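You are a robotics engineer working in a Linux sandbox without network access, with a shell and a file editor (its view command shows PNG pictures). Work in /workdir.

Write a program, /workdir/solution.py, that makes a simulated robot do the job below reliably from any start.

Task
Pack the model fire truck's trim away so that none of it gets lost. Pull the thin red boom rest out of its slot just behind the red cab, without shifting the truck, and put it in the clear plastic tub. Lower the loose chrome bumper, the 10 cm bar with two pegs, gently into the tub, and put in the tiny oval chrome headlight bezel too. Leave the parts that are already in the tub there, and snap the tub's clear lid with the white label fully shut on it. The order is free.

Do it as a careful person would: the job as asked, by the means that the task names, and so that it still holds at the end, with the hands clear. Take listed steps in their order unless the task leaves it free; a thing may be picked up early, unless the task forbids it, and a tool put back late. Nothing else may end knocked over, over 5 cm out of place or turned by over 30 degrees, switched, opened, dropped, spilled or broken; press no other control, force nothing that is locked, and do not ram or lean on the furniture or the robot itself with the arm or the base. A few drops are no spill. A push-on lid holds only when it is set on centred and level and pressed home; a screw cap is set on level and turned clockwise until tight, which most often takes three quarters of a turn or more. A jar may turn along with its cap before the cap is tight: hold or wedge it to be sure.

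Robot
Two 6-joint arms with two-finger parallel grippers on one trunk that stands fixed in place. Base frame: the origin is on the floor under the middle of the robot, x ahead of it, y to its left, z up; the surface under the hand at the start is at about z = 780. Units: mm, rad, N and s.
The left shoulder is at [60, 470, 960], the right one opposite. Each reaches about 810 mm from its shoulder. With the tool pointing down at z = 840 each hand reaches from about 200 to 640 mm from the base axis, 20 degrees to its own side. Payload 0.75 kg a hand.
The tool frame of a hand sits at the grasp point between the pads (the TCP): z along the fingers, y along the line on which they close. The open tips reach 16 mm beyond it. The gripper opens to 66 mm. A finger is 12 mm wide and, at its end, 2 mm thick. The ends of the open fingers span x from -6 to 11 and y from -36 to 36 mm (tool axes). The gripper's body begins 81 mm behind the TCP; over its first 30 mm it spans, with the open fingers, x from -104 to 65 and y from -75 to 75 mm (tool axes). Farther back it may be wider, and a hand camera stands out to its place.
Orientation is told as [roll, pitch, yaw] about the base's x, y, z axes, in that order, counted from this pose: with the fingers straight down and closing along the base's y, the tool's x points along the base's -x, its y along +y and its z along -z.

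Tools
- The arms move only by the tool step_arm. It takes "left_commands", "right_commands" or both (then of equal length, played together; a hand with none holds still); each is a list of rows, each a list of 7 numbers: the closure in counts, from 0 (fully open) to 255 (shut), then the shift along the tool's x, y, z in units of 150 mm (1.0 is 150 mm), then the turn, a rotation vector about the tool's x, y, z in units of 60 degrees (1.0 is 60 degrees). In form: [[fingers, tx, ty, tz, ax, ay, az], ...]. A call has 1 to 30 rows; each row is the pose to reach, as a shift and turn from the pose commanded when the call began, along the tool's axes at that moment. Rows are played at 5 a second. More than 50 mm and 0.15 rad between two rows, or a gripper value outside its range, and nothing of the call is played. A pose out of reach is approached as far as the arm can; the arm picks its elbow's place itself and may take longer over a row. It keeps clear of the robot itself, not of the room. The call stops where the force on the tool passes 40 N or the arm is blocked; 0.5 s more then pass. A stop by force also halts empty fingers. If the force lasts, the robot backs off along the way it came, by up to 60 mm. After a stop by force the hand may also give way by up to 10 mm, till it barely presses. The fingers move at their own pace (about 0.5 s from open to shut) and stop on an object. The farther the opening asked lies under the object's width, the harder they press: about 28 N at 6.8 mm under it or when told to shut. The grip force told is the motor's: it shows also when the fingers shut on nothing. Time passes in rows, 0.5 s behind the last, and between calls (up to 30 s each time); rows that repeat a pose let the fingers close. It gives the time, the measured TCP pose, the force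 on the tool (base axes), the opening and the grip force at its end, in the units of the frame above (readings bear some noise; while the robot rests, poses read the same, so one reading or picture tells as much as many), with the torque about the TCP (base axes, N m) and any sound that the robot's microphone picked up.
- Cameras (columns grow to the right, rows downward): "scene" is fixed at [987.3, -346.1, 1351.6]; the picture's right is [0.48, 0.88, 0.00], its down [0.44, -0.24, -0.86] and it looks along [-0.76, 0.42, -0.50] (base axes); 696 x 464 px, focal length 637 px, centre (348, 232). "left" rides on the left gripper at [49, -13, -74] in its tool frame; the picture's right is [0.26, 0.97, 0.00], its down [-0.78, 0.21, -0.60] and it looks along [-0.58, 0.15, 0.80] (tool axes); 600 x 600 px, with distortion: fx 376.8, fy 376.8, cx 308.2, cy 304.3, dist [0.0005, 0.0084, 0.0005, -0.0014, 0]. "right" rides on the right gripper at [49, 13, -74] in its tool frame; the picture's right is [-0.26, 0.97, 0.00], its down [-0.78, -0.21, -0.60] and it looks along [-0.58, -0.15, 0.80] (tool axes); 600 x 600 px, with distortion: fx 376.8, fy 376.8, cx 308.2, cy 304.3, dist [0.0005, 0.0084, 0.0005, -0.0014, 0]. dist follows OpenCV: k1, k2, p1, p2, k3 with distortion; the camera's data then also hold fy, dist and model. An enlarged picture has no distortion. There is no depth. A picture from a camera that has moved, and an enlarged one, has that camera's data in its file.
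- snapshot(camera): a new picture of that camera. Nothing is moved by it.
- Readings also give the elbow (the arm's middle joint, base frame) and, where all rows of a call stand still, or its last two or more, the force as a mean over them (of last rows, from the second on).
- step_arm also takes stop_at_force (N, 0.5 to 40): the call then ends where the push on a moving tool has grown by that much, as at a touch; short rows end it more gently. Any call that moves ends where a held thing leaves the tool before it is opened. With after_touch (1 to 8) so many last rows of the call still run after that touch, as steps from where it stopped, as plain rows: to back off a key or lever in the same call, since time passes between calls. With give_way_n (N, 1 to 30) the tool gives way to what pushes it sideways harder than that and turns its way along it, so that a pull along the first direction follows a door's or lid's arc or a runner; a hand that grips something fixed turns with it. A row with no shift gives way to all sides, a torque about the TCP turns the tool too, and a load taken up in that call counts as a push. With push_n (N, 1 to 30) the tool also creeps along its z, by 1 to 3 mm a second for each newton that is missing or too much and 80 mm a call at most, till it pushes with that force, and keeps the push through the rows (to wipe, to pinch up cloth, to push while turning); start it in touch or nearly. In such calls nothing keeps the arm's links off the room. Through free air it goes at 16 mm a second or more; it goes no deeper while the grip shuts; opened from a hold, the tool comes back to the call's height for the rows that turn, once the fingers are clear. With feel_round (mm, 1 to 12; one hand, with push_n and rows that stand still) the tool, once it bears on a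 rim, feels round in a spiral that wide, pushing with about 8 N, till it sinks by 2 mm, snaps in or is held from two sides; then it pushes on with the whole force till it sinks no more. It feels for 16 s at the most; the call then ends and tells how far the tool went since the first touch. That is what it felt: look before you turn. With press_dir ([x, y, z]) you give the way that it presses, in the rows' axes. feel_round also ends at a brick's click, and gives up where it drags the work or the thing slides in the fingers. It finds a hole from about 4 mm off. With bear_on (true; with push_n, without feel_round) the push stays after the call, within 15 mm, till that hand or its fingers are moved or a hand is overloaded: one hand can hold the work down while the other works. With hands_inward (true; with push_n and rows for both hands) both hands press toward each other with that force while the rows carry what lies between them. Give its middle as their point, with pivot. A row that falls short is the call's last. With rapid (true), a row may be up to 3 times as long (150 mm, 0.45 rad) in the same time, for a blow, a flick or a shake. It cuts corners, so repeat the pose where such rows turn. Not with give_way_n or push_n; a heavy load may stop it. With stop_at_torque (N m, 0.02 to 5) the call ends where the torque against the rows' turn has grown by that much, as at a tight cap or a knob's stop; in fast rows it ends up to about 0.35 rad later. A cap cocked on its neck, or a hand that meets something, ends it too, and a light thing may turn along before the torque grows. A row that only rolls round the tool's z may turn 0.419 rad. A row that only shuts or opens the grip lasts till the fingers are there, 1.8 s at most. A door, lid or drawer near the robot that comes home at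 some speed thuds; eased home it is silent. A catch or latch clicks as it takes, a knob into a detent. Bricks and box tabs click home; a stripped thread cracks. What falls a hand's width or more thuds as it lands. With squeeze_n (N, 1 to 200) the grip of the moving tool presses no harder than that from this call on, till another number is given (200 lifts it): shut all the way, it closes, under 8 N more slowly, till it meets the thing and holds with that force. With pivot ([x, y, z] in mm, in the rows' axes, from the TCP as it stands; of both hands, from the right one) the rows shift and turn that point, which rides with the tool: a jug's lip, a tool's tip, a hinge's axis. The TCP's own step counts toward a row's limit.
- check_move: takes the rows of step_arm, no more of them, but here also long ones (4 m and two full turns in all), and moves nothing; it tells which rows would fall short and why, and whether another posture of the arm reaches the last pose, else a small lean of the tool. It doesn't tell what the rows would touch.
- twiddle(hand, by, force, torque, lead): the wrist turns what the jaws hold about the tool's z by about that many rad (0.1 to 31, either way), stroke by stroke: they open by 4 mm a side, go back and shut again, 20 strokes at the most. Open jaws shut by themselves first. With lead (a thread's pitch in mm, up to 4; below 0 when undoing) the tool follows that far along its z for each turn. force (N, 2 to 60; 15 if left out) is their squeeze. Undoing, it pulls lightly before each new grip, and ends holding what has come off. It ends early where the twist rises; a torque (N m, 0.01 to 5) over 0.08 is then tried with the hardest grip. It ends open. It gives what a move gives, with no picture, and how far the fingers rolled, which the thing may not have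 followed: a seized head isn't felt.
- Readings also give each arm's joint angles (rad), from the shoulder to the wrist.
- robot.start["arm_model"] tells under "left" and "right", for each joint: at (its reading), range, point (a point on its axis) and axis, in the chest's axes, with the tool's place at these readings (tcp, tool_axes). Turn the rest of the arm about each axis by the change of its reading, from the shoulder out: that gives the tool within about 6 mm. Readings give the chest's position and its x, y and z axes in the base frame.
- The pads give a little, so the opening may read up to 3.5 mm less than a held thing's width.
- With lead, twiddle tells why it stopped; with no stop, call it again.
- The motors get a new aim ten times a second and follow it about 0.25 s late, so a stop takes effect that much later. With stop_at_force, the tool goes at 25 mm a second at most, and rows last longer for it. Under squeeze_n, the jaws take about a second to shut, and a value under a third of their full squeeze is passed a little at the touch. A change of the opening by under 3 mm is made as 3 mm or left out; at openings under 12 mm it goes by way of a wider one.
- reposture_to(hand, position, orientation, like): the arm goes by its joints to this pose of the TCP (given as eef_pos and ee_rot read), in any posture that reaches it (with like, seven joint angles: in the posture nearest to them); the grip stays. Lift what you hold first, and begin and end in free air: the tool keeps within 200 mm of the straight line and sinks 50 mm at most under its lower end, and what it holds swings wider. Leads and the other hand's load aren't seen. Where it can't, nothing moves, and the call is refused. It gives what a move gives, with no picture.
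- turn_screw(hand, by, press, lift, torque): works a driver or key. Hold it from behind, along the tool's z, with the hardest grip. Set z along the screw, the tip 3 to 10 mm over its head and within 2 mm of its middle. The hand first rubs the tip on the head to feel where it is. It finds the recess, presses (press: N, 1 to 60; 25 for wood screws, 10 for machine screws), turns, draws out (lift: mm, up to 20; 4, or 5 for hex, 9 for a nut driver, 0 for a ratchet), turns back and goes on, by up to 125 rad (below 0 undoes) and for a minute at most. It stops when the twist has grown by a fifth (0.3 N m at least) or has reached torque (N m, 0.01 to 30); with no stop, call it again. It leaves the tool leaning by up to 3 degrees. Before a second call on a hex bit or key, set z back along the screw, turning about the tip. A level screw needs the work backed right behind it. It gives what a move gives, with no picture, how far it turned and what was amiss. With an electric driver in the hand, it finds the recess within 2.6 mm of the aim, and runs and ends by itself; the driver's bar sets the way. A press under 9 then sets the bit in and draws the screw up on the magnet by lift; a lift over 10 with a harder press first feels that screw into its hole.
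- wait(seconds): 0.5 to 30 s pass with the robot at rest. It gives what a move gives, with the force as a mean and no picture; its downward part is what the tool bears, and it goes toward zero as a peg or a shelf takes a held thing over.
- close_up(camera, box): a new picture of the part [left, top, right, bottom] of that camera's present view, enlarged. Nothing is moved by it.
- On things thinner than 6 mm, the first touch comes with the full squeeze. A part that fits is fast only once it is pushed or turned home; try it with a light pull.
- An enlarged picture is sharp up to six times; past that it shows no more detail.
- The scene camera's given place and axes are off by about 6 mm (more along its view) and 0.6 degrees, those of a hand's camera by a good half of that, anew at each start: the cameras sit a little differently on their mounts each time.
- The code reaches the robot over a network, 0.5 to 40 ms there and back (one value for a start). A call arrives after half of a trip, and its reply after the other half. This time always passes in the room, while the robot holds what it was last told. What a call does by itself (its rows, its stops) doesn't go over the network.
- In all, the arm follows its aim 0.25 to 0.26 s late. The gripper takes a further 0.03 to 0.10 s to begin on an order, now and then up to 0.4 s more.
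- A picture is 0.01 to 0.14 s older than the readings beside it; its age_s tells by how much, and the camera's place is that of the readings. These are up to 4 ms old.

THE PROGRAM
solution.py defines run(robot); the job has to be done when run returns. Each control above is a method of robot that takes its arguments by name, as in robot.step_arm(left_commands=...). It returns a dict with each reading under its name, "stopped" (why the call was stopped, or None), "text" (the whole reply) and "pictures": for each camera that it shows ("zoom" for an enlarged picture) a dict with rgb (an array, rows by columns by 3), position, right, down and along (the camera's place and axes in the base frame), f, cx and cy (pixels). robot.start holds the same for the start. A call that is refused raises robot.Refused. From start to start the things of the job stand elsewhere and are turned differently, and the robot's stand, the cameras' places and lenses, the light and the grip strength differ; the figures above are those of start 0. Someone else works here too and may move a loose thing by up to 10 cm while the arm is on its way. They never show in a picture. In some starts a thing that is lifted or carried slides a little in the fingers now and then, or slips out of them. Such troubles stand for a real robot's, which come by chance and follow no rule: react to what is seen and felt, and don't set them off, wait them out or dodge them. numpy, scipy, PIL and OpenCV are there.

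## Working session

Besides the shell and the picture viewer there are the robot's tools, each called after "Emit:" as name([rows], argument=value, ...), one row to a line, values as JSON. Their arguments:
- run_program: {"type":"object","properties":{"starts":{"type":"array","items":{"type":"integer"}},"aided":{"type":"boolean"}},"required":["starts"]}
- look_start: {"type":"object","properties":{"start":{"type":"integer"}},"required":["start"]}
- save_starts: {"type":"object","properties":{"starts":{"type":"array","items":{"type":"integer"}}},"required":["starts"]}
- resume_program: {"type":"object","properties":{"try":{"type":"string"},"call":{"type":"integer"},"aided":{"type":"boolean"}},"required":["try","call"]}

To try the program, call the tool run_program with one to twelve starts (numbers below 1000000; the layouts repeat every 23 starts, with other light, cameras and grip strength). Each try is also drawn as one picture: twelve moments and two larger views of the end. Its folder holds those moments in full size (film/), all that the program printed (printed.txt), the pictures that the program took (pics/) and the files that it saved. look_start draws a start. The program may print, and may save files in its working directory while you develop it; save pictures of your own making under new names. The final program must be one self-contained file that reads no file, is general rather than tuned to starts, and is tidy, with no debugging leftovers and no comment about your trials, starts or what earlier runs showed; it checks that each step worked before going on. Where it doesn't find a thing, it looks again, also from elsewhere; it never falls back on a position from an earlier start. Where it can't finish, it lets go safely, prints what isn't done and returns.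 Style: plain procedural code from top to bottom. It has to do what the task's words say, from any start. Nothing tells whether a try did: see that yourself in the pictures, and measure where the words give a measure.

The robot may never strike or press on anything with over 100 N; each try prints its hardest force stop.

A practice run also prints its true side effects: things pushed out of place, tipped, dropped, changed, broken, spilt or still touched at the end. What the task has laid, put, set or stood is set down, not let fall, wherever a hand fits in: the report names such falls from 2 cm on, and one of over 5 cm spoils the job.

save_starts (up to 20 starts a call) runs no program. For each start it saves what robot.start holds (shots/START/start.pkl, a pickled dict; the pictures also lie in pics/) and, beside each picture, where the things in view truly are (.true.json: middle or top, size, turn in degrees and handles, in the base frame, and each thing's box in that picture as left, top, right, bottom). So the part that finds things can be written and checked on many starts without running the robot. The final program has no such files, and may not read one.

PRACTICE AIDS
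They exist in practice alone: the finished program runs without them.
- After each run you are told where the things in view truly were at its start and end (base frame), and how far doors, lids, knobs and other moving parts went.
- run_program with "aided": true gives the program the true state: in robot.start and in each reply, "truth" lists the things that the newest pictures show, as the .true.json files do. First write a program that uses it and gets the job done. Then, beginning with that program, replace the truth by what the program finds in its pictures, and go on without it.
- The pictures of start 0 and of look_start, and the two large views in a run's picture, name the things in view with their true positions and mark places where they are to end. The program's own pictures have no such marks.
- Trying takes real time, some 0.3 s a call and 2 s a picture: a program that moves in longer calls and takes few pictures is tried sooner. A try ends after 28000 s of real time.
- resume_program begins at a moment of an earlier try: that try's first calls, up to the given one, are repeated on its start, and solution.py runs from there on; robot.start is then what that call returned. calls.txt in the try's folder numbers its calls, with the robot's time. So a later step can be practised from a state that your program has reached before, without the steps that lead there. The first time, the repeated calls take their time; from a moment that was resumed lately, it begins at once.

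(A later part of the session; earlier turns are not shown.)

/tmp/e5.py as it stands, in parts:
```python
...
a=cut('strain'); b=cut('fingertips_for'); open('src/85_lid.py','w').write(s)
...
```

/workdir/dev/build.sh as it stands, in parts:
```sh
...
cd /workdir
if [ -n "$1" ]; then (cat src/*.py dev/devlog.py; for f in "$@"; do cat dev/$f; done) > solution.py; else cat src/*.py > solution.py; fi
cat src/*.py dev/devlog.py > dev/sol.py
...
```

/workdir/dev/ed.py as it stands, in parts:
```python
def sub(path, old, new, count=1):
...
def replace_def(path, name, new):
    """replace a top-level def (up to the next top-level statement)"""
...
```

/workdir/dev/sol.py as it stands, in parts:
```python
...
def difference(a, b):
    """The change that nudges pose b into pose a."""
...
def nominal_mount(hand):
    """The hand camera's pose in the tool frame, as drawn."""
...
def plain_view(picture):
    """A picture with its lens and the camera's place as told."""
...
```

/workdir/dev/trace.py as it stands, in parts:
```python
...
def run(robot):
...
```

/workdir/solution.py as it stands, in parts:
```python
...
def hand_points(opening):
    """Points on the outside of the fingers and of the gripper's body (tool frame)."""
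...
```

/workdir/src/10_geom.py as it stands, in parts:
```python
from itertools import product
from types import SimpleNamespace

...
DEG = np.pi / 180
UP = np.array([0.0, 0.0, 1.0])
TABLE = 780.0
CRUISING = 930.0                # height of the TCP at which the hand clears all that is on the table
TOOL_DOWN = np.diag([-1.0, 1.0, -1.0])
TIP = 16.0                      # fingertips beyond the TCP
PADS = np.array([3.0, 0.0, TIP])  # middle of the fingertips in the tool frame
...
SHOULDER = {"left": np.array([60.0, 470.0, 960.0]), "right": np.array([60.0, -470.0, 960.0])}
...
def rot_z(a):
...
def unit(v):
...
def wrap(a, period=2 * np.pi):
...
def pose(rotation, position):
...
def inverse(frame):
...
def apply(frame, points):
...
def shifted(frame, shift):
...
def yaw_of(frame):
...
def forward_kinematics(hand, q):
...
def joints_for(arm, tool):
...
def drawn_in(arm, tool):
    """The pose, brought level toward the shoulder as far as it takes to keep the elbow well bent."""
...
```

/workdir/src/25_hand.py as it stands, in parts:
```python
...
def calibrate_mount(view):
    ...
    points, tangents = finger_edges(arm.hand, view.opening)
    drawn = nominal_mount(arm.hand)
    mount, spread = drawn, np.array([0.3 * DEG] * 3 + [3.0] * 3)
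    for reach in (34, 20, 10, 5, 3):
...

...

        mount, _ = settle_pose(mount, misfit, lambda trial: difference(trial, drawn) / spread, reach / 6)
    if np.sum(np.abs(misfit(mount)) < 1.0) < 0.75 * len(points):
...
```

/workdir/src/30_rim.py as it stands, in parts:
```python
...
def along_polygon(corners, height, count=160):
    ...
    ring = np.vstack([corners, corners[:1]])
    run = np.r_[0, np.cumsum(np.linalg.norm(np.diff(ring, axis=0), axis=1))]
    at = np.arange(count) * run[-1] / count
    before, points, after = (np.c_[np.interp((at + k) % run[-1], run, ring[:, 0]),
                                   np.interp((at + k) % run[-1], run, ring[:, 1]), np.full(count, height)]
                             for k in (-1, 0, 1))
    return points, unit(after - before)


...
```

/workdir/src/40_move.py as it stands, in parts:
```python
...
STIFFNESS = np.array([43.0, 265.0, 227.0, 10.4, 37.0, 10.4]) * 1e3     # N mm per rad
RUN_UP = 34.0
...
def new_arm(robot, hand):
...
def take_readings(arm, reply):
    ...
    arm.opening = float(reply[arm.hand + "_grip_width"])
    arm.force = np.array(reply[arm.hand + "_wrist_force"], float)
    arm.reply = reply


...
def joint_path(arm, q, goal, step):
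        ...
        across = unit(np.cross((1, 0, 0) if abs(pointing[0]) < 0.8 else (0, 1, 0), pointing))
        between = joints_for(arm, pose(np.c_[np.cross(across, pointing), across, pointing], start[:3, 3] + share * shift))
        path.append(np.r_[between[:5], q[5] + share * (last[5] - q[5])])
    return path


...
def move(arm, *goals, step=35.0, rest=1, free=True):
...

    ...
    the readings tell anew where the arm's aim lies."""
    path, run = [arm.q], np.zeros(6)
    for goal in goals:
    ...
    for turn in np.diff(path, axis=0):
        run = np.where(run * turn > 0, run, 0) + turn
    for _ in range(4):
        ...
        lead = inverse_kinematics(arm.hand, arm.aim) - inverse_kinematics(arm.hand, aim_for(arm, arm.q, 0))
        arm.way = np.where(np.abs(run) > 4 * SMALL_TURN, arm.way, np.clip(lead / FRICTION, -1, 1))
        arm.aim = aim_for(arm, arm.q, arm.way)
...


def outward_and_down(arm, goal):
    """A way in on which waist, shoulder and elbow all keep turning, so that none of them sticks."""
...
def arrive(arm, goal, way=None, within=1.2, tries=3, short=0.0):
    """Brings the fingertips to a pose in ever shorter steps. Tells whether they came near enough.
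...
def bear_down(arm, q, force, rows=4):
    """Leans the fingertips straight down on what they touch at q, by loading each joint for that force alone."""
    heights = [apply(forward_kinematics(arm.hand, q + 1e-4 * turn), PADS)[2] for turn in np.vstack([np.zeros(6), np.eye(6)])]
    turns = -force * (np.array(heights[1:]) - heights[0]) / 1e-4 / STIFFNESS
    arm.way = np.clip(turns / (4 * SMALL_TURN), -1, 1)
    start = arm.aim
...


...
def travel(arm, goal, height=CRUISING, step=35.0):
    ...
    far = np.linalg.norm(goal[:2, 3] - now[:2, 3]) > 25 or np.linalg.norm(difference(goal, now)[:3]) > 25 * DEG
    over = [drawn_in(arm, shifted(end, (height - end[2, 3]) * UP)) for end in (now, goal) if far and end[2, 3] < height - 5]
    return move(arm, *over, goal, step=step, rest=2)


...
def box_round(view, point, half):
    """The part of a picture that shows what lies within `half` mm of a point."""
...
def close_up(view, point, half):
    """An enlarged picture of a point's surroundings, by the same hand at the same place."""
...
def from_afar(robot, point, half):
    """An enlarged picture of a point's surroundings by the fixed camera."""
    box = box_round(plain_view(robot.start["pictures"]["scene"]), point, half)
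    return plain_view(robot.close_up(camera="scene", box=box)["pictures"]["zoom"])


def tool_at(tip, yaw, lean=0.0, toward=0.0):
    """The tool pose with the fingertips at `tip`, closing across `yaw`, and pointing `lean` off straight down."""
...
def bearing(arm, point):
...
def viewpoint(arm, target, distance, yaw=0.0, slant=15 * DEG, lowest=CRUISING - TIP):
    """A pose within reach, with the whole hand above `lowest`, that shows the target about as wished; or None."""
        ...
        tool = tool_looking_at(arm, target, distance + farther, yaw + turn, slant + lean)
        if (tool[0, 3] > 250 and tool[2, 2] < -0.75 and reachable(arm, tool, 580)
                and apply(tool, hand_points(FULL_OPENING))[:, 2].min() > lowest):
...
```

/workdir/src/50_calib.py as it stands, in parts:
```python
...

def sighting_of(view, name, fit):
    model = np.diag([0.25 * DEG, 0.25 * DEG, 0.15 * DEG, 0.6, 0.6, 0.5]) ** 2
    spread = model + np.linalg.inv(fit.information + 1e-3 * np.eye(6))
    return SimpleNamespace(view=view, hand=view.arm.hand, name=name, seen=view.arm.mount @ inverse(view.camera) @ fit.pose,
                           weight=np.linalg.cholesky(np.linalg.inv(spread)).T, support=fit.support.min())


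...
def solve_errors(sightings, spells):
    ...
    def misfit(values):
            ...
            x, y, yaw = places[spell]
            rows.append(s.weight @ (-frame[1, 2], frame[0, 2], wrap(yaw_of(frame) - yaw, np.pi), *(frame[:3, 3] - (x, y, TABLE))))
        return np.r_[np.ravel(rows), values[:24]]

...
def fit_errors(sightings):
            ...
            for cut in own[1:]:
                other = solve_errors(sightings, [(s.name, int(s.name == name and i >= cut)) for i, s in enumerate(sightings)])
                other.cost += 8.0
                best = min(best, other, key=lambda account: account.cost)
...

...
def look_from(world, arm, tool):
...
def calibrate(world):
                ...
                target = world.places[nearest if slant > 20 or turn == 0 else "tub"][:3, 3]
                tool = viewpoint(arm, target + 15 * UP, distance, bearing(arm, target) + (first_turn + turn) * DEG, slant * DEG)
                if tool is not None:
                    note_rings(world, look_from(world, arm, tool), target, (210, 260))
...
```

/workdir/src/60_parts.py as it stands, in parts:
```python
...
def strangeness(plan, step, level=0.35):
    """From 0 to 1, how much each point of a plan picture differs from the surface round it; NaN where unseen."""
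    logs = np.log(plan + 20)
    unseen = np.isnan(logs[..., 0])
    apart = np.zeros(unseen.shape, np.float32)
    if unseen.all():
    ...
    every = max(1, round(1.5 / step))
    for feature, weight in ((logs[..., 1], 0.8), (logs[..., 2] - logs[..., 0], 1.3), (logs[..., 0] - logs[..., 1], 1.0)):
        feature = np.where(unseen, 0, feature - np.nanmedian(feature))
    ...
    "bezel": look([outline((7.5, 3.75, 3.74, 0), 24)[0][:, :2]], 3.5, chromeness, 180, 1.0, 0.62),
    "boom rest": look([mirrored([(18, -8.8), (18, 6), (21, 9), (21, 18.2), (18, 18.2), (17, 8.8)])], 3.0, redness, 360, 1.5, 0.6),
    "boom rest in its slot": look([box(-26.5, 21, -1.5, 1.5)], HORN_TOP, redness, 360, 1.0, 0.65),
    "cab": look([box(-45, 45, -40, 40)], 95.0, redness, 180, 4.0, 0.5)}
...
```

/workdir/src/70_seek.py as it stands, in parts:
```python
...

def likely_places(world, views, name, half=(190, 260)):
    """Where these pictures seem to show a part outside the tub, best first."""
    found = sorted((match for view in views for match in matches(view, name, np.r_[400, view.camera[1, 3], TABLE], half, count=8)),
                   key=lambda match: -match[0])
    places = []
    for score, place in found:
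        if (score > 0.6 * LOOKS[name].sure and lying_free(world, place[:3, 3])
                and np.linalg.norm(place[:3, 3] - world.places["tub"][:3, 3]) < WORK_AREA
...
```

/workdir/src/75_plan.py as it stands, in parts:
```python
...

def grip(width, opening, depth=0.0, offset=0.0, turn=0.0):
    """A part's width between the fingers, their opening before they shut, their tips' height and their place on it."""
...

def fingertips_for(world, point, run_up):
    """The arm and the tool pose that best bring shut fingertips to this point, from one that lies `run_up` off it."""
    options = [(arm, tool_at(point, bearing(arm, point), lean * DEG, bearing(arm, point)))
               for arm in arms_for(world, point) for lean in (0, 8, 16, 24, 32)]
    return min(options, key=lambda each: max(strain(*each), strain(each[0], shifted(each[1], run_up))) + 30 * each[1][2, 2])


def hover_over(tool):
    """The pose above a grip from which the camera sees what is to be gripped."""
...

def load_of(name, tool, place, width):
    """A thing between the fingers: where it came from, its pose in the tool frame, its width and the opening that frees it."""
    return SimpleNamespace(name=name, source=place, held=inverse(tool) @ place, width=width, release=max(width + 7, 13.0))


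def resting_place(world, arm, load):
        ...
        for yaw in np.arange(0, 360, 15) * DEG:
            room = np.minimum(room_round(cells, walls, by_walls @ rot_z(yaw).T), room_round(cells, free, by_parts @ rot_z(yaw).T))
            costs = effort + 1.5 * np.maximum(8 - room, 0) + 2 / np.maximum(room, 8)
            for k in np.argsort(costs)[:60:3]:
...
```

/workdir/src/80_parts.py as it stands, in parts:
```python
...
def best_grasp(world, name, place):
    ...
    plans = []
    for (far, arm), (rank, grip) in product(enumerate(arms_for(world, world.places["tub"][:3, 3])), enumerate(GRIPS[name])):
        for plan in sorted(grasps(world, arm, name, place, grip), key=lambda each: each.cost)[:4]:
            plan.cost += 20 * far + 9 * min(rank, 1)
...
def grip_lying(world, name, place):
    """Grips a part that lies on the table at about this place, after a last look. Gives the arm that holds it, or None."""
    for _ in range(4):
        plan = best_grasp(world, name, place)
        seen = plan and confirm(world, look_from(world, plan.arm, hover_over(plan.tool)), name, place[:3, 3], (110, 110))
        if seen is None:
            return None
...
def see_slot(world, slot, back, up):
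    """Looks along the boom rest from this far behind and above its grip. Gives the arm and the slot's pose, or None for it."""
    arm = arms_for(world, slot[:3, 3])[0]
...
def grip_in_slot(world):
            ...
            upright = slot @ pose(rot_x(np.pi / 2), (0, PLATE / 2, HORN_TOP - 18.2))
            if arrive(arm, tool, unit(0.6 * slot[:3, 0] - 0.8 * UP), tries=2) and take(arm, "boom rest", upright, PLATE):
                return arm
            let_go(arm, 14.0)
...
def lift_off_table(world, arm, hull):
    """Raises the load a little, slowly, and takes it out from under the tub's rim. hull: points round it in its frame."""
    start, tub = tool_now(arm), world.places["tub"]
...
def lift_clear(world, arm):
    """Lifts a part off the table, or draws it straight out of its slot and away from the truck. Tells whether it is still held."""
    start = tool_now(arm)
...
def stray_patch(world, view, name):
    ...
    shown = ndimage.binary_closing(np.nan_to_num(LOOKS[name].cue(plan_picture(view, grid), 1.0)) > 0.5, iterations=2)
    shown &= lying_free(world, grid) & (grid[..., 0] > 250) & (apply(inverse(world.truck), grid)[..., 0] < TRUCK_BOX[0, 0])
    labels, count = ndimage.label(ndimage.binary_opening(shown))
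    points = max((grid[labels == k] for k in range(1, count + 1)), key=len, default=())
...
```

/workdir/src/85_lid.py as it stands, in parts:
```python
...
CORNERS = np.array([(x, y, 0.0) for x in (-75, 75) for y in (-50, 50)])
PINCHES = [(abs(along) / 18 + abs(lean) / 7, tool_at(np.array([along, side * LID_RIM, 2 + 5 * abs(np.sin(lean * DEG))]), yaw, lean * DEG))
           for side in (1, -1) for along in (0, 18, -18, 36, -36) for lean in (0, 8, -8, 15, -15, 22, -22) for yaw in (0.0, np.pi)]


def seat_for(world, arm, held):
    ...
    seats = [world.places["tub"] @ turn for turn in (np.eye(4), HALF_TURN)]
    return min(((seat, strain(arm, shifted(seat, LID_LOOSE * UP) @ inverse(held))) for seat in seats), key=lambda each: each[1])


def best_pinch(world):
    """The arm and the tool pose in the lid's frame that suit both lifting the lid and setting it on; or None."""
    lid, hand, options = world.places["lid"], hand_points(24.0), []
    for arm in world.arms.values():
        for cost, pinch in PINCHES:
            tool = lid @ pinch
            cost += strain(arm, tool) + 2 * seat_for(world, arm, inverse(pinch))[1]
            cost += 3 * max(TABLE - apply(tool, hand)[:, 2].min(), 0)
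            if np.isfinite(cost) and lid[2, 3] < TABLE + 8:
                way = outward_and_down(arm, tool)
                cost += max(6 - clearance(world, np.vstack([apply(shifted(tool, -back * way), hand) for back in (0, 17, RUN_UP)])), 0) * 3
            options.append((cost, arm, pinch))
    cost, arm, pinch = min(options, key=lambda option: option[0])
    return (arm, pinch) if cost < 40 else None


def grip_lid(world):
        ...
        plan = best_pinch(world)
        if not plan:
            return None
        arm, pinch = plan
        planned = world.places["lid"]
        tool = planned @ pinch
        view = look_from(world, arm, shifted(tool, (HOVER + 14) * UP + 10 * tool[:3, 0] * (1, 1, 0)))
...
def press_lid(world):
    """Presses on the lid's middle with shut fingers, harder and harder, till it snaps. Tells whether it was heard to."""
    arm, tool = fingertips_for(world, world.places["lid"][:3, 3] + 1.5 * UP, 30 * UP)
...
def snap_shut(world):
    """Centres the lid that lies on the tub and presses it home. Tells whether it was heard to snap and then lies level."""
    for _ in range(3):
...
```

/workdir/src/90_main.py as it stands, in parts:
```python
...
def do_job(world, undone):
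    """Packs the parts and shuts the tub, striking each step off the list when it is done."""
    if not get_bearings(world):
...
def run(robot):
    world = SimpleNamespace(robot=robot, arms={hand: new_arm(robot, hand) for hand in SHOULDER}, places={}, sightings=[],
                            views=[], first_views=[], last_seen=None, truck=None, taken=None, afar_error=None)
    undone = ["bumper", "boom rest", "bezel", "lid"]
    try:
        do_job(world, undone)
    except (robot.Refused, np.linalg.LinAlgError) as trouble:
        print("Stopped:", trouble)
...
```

```bash
cd /workdir; cp -r src src_before_tidy; python3 - <<'E'
import sys; sys.path.insert(0,'dev')
from ed import *
sub('src/10_geom.py','from itertools import product\n','''"""Packs the fire truck's bumper, boom rest and headlight bezel into the tub and snaps its lid shut.

The hands' cameras first learn how far the joints read off. Each part is then found by its shape, gripped
after a last look, set down on a free spot of the tub's floor and seen to lie there. One hand sets the
lid on while the other watches; it is centred, pressed till it snaps, and seen to lie level.
"""
from itertools import product
''')
sub('src/40_move.py','''    arm.force = np.array(reply[arm.hand + "_wrist_force"], float)
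    arm.reply = reply
''','')
sub('src/40_move.py','''        between = joints_for(arm, pose(np.c_[np.cross(across, pointing), across, pointing], start[:3, 3] + share * shift))
        path.append(np.r_[between[:5], q[5] + share * (last[5] - q[5])])
''','''        between = pose(np.c_[np.cross(across, pointing), across, pointing], start[:3, 3] + share * shift)
        path.append(np.r_[joints_for(arm, between)[:5], q[5] + share * (last[5] - q[5])])
''')
sub('src/40_move.py','''    heights = [apply(forward_kinematics(arm.hand, q + 1e-4 * turn), PADS)[2] for turn in np.vstack([np.zeros(6), np.eye(6)])]
    turns = -force * (np.array(heights[1:]) - heights[0]) / 1e-4 / STIFFNESS
''','''    def height(joints):
        return apply(forward_kinematics(arm.hand, joints), PADS)[2]

    levers = np.array([height(q + turn) - height(q) for turn in 1e-4 * np.eye(6)]) / 1e-4
    turns = -force * levers / STIFFNESS
''')
sub('src/40_move.py','''    over = [drawn_in(arm, shifted(end, (height - end[2, 3]) * UP)) for end in (now, goal) if far and end[2, 3] < height - 5]
''','''    over = [drawn_in(arm, shifted(end, (height - end[2, 3]) * UP))
            for end in (now, goal) if far and end[2, 3] < height - 5]
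''')
sub('src/50_calib.py','''    return SimpleNamespace(view=view, hand=view.arm.hand, name=name, seen=view.arm.mount @ inverse(view.camera) @ fit.pose,
                           weight=np.linalg.cholesky(np.linalg.inv(spread)).T, support=fit.support.min())
''','''    return SimpleNamespace(view=view, hand=view.arm.hand, name=name, support=fit.support.min(),
                           seen=view.arm.mount @ inverse(view.camera) @ fit.pose,
                           weight=np.linalg.cholesky(np.linalg.inv(spread)).T)
''')
sub('src/50_calib.py','''def sighting_of(view, name, fit):
''','''def sighting_of(view, name, fit):
    """The tub's or the lid's pose in the tool frame as one picture shows it, and the weight that it deserves."""
''')
sub('src/50_calib.py','''            rows.append(s.weight @ (-frame[1, 2], frame[0, 2], wrap(yaw_of(frame) - yaw, np.pi), *(frame[:3, 3] - (x, y, TABLE))))
''','''            turned = (-frame[1, 2], frame[0, 2], wrap(yaw_of(frame) - yaw, np.pi))
            rows.append(s.weight @ np.r_[turned, frame[:3, 3] - (x, y, TABLE)])
''')
sub('src/50_calib.py','''                other = solve_errors(sightings, [(s.name, int(s.name == name and i >= cut)) for i, s in enumerate(sightings)])
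''','''                spells = [(s.name, int(s.name == name and i >= cut)) for i, s in enumerate(sightings)]
                other = solve_errors(sightings, spells)
''')
sub('src/50_calib.py','''                tool = viewpoint(arm, target + 15 * UP, distance, bearing(arm, target) + (first_turn + turn) * DEG, slant * DEG)
''','''                yaw = bearing(arm, target) + (first_turn + turn) * DEG
                tool = viewpoint(arm, target + 15 * UP, distance, yaw, slant * DEG)
''')
sub('src/60_parts.py','''    logs = np.log(plan + 20)
    unseen = np.isnan(logs[..., 0])
''','''    red, green, blue = np.log(plan + 20).transpose(2, 0, 1)
    unseen = np.isnan(red)
''')
sub('src/60_parts.py','''((logs[..., 1], 0.8), (logs[..., 2] - logs[..., 0], 1.3), (logs[..., 0] - logs[..., 1], 1.0)):''','''((green, 0.8), (blue - red, 1.3), (red - green, 1.0)):''')
sub('src/60_parts.py','''(17, 8.8)])], 3.0, redness, 360, 1.5, 0.6),''','''(17, 8.8)])],
                      3.0, redness, 360, 1.5, 0.6),''')
sub('src/70_seek.py','''    found = sorted((match for view in views for match in matches(view, name, np.r_[400, view.camera[1, 3], TABLE], half, count=8)),
                   key=lambda match: -match[0])
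    places = []
    for score, place in found:
''','''    found, places = [], []
    for view in views:
        found += matches(view, name, np.r_[400, view.camera[1, 3], TABLE], (190, 260), count=8)
    for score, place in sorted(found, key=lambda match: -match[0]):
''')
sub('src/70_seek.py','def likely_places(world, views, name, half=(190, 260)):','def likely_places(world, views, name):')
replace_def('src/75_plan.py','fingertips_for','''def fingertips_for(world, point, run_up):
    """The arm and the tool pose that best bring shut fingertips to this point, from one that lies `run_up` off it."""
    options = []
    for arm, lean in product(arms_for(world, point), (0, 8, 16, 24, 32)):
        tool = tool_at(point, bearing(arm, point), lean * DEG, bearing(arm, point))
        options.append((max(strain(arm, tool), strain(arm, shifted(tool, run_up))) + 30 * tool[2, 2], arm, tool))
    return min(options, key=lambda option: option[0])[1:]
''')
replace_def('src/75_plan.py','load_of','''def load_of(name, tool, place, width):
    """A held thing: where it came from, its pose in the tool frame, its width and the opening that frees it."""
    return SimpleNamespace(name=name, source=place, held=inverse(tool) @ place, width=width,
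                           release=max(width + 7, 13.0))
''')
sub('src/75_plan.py','''            room = np.minimum(room_round(cells, walls, by_walls @ rot_z(yaw).T), room_round(cells, free, by_parts @ rot_z(yaw).T))
''','''            turn = rot_z(yaw).T
            room = np.minimum(room_round(cells, walls, by_walls @ turn), room_round(cells, free, by_parts @ turn))
''')
sub('src/80_parts.py','''    for (far, arm), (rank, grip) in product(enumerate(arms_for(world, world.places["tub"][:3, 3])), enumerate(GRIPS[name])):
''','''    arms = arms_for(world, world.places["tub"][:3, 3])
    for (far, arm), (rank, grip) in product(enumerate(arms), enumerate(GRIPS[name])):
''')
sub('src/80_parts.py','''"""Grips a part that lies on the table at about this place, after a last look. Gives the arm that holds it, or None."""''','''"""Grips a part that lies at about this place, after a last look. Gives the arm that holds it, or None."""''')
sub('src/80_parts.py','''        seen = plan and confirm(world, look_from(world, plan.arm, hover_over(plan.tool)), name, place[:3, 3], (110, 110))
''','''        if not plan:
            return None
        view = look_from(world, plan.arm, hover_over(plan.tool))
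        seen = confirm(world, view, name, place[:3, 3], (110, 110))
''')
sub('src/80_parts.py','''"""Looks along the boom rest from this far behind and above its grip. Gives the arm and the slot's pose, or None for it."""''','''"""Looks along the boom rest from this far behind and above its grip. Gives the arm, and its pose or None."""''')
sub('src/80_parts.py','''            if arrive(arm, tool, unit(0.6 * slot[:3, 0] - 0.8 * UP), tries=2) and take(arm, "boom rest", upright, PLATE):
''','''            way = unit(0.6 * slot[:3, 0] - 0.8 * UP)
            if arrive(arm, tool, way, tries=2) and take(arm, "boom rest", upright, PLATE):
''')
sub('src/80_parts.py','''"""Raises the load a little, slowly, and takes it out from under the tub's rim. hull: points round it in its frame."""''','''"""Slowly raises the load, which these points enclose, by a little and takes it out from under the tub's rim."""''')
sub('src/80_parts.py','''"""Lifts a part off the table, or draws it straight out of its slot and away from the truck. Tells whether it is still held."""''','''"""Lifts a part off the table, or straight out of its slot and away from the truck. Tells whether it is held."""''')
sub('src/80_parts.py','''    shown &= lying_free(world, grid) & (grid[..., 0] > 250) & (apply(inverse(world.truck), grid)[..., 0] < TRUCK_BOX[0, 0])
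''','''    shown &= lying_free(world, grid) & (grid[..., 0] > NEAREST)
    shown &= apply(inverse(world.truck), grid)[..., 0] < TRUCK_BOX[0, 0]
''')
sub('src/40_move.py','tool[0, 3] > 250 and','tool[0, 3] > NEAREST and')
sub('src/10_geom.py','''TOOL_DOWN =''','''NEAREST = 250.0                 # least x at which a hand keeps well clear of the trunk
TOOL_DOWN =''')
sub('src/85_lid.py','''PINCHES = [(abs(along) / 18 + abs(lean) / 7, tool_at(np.array([along, side * LID_RIM, 2 + 5 * abs(np.sin(lean * DEG))]), yaw, lean * DEG))
           for side in (1, -1) for along in (0, 18, -18, 36, -36) for lean in (0, 8, -8, 15, -15, 22, -22) for yaw in (0.0, np.pi)]
''','''

def pinches():
    """The ways to pinch one of the rim's long sides, each as (cost, tool pose in the lid's frame)."""
    for side, along, lean, yaw in product((1, -1), (0, 18, -18, 36, -36), (0, 8, -8, 15, -15, 22, -22), (0.0, np.pi)):
        tip = np.array([along, side * LID_RIM, 2 + 5 * abs(np.sin(lean * DEG))])
        yield abs(along) / 18 + abs(lean) / 7, tool_at(tip, yaw, lean * DEG)
''')
sub('src/85_lid.py','''    return min(((seat, strain(arm, shifted(seat, LID_LOOSE * UP) @ inverse(held))) for seat in seats), key=lambda each: each[1])
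''','''    strains = [strain(arm, shifted(seat, LID_LOOSE * UP) @ inverse(held)) for seat in seats]
    return seats[np.argmin(strains)], min(strains)
''')
replace_def('src/85_lid.py','best_pinch','''def best_pinch(world):
    """The arm and the tool pose in the lid's frame that suit both lifting the lid and setting it on; or None."""
    lid, hand, options = world.places["lid"], hand_points(24.0), []
    for arm, (cost, pinch) in product(world.arms.values(), pinches()):
        tool = lid @ pinch
        cost += strain(arm, tool) + 2 * seat_for(world, arm, inverse(pinch))[1]
        cost += 3 * max(TABLE - apply(tool, hand)[:, 2].min(), 0)
        if np.isfinite(cost) and lid[2, 3] < TABLE + 8:
            way = outward_and_down(arm, tool)
            path = np.vstack([apply(shifted(tool, -back * way), hand) for back in (0, 17, RUN_UP)])
            cost += 3 * max(6 - clearance(world, path), 0)
        options.append((cost, arm, pinch))
    cost, arm, pinch = min(options, key=lambda option: option[0])
    return (arm, pinch) if cost < 40 else None
''')
sub('src/85_lid.py','''"""Presses on the lid's middle with shut fingers, harder and harder, till it snaps. Tells whether it was heard to."""''','''"""Presses on the lid's middle with shut fingers, harder and harder. Tells whether it was heard to snap."""''')
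sub('src/85_lid.py','''"""Centres the lid that lies on the tub and presses it home. Tells whether it was heard to snap and then lies level."""''','''"""Centres the lid that lies on the tub and presses it home. Tells whether it snapped and then lies level."""''')
sub('src/90_main.py','''    world = SimpleNamespace(robot=robot, arms={hand: new_arm(robot, hand) for hand in SHOULDER}, places={}, sightings=[],
                            views=[], first_views=[], last_seen=None, truck=None, taken=None, afar_error=None)
''','''    world = SimpleNamespace(robot=robot, arms={hand: new_arm(robot, hand) for hand in SHOULDER}, places={},
                            sightings=[], views=[], first_views=[], last_seen=None, truck=None, taken=None,
                            afar_error=None)
''')
sub('src/90_main.py','except (robot.Refused, np.linalg.LinAlgError) as trouble:','except (robot.Refused, ValueError, cv2.error) as trouble:')
sub('src/90_main.py','''    """Packs the parts and shuts the tub, striking each step off the list when it is done."""''','''    """Packs the parts and shuts the tub, striking each step off the list when it is seen to be done.

    The lid goes on even if a part is missing, so that the others stay safe."""''')
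s=open('dev/devlog.py').read()
if '_take_readings' not in s:
    s+='''_take_readings=take_readings
def take_readings(arm,reply):
    _take_readings(arm,reply); arm.force=np.array(reply[arm.hand+"_wrist_force"],float); arm.reply=reply
'''
    open('dev/devlog.py','w').write(s)
E
awk 'length>120 {print FILENAME":"FNR": "$0}' src/*.py; dev/build.sh; python3 - <<'E'
import ast,collections
src=open('/workdir/solution.py').read(); t=ast.parse(src)
names=collections.Counter(n.id for n in ast.walk(t) if isinstance(n,ast.Name) and isinstance(n.ctx,ast.Load))
top=[n.name for n in t.body if isinstance(n,ast.FunctionDef)]+[x.id for n in t.body if isinstance(n,ast.Assign) for tt in n.targets for x in ast.walk(tt) if isinstance(x,ast.Name)]
print('unused',[n for n in top if not names[n]])
for f in ast.walk(t):
    if isinstance(f,ast.FunctionDef):
        used={n.id for n in ast.walk(f) if isinstance(n,ast.Name) and isinstance(n.ctx,ast.Load)}
        st={n.id for n in ast.walk(f) if isinstance(n,ast.Name) and isinstance(n.ctx,ast.Store)}|{a.arg for a in f.args.args}
        if st-used-{'_'}: print(f.name,st-used-{'_'})
        sh=st&set(top)
        if sh: print('shadows',f.name,sh)
E
```

```text
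1731 solution.py
unused []
shadows calibrate_mount {'drawn'}
shadows along_polygon {'run'}
shadows move {'run'}
shadows from_afar {'box'}
redness {'step'}
shadows grasps {'grip'}
shadows best_grasp {'grip'}
shadows grip_lying {'grip'}
```

```bash
cd /workdir; python3 - <<'E'
import sys,re; sys.path.insert(0,'dev')
from ed import *
sub('src/25_hand.py','''    drawn = nominal_mount(arm.hand)
    mount, spread = drawn,''','''    nominal = nominal_mount(arm.hand)
    mount, spread = nominal,''')
sub('src/25_hand.py','difference(trial, drawn)','difference(trial, nominal)')
sub('src/30_rim.py','''    run = np.r_[0, np.cumsum(np.linalg.norm(np.diff(ring, axis=0), axis=1))]
    at = np.arange(count) * run[-1] / count
    before, points, after = (np.c_[np.interp((at + k) % run[-1], run, ring[:, 0]),
                                   np.interp((at + k) % run[-1], run, ring[:, 1]), np.full(count, height)]
''','''    gone = np.r_[0, np.cumsum(np.linalg.norm(np.diff(ring, axis=0), axis=1))]
    at = np.arange(count) * gone[-1] / count
    before, points, after = (np.c_[np.interp((at + k) % gone[-1], gone, ring[:, 0]),
                                   np.interp((at + k) % gone[-1], gone, ring[:, 1]), np.full(count, height)]
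''')
sub('src/40_move.py','path, run = [arm.q]','path, last_run = [arm.q]')
sub('src/40_move.py','run = np.where(run * turn > 0, run, 0) + turn','last_run = np.where(last_run * turn > 0, last_run, 0) + turn')
sub('src/40_move.py','np.abs(run) >','np.abs(last_run) >')
sub('src/40_move.py','''    box = box_round(plain_view(robot.start["pictures"]["scene"]), point, half)
    return plain_view(robot.close_up(camera="scene", box=box)''','''    part = box_round(plain_view(robot.start["pictures"]["scene"]), point, half)
    return plain_view(robot.close_up(camera="scene", box=part)''')
sub('src/75_plan.py','def grip(width','def grip_of(width')
s=open('src/75_plan.py').read()
i=s.index('GRIPS = '); j=s.index('\n\n\n',i)
s=s[:i]+'''GRIPS = {"bumper": (grip_of(14.6, 27.0, depth=2.0), grip_of(26.6, 38.0, offset=20.0, turn=90)),
         "bezel": (grip_of(7.5, 19.0), grip_of(15.0, 26.0, turn=90),
                   grip_of(11.0, 22.0, turn=35), grip_of(11.0, 22.0, turn=-35)),
         "boom rest": (grip_of(17.7, 30.0), grip_of(36.0, 47.0, turn=90))}'''+s[j:]
open('src/75_plan.py','w').write(s)
E
awk 'length>120 {print FILENAME":"FNR": "$0}' src/*.py; dev/build.sh trace.py; cd dev; python3 t36.py | head -3; python3 t37.py | sed -n 7,8p
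```

```text
1859 solution.py
bumper 300 0 4.5s left cost 3.8 w 15 lean 0 slope 0.00 z 782.0 [ 0.62 -0.14 -0.77]
bumper 300 45 4.9s left cost 4.0 w 15 lean 0 slope 0.00 z 782.0 [ 0.62 -0.14 -0.77]
bumper 300 180 4.9s left cost 4.3 w 15 lean 0 slope 0.00 z 782.0 [ 0.62 -0.14 -0.77]
0 slot 583 l5wr5w lid:r press:543 | l5wr5w lid:r press:553 | l5wr5w lid:r press:547 | l5wr5w lid:r press:528
50 slot 548 l5wr5w lid:r press:510 | l5wr5w lid:r press:549 | l5wr5w lid:l press:524 | l5wr5w lid:l press:521
```

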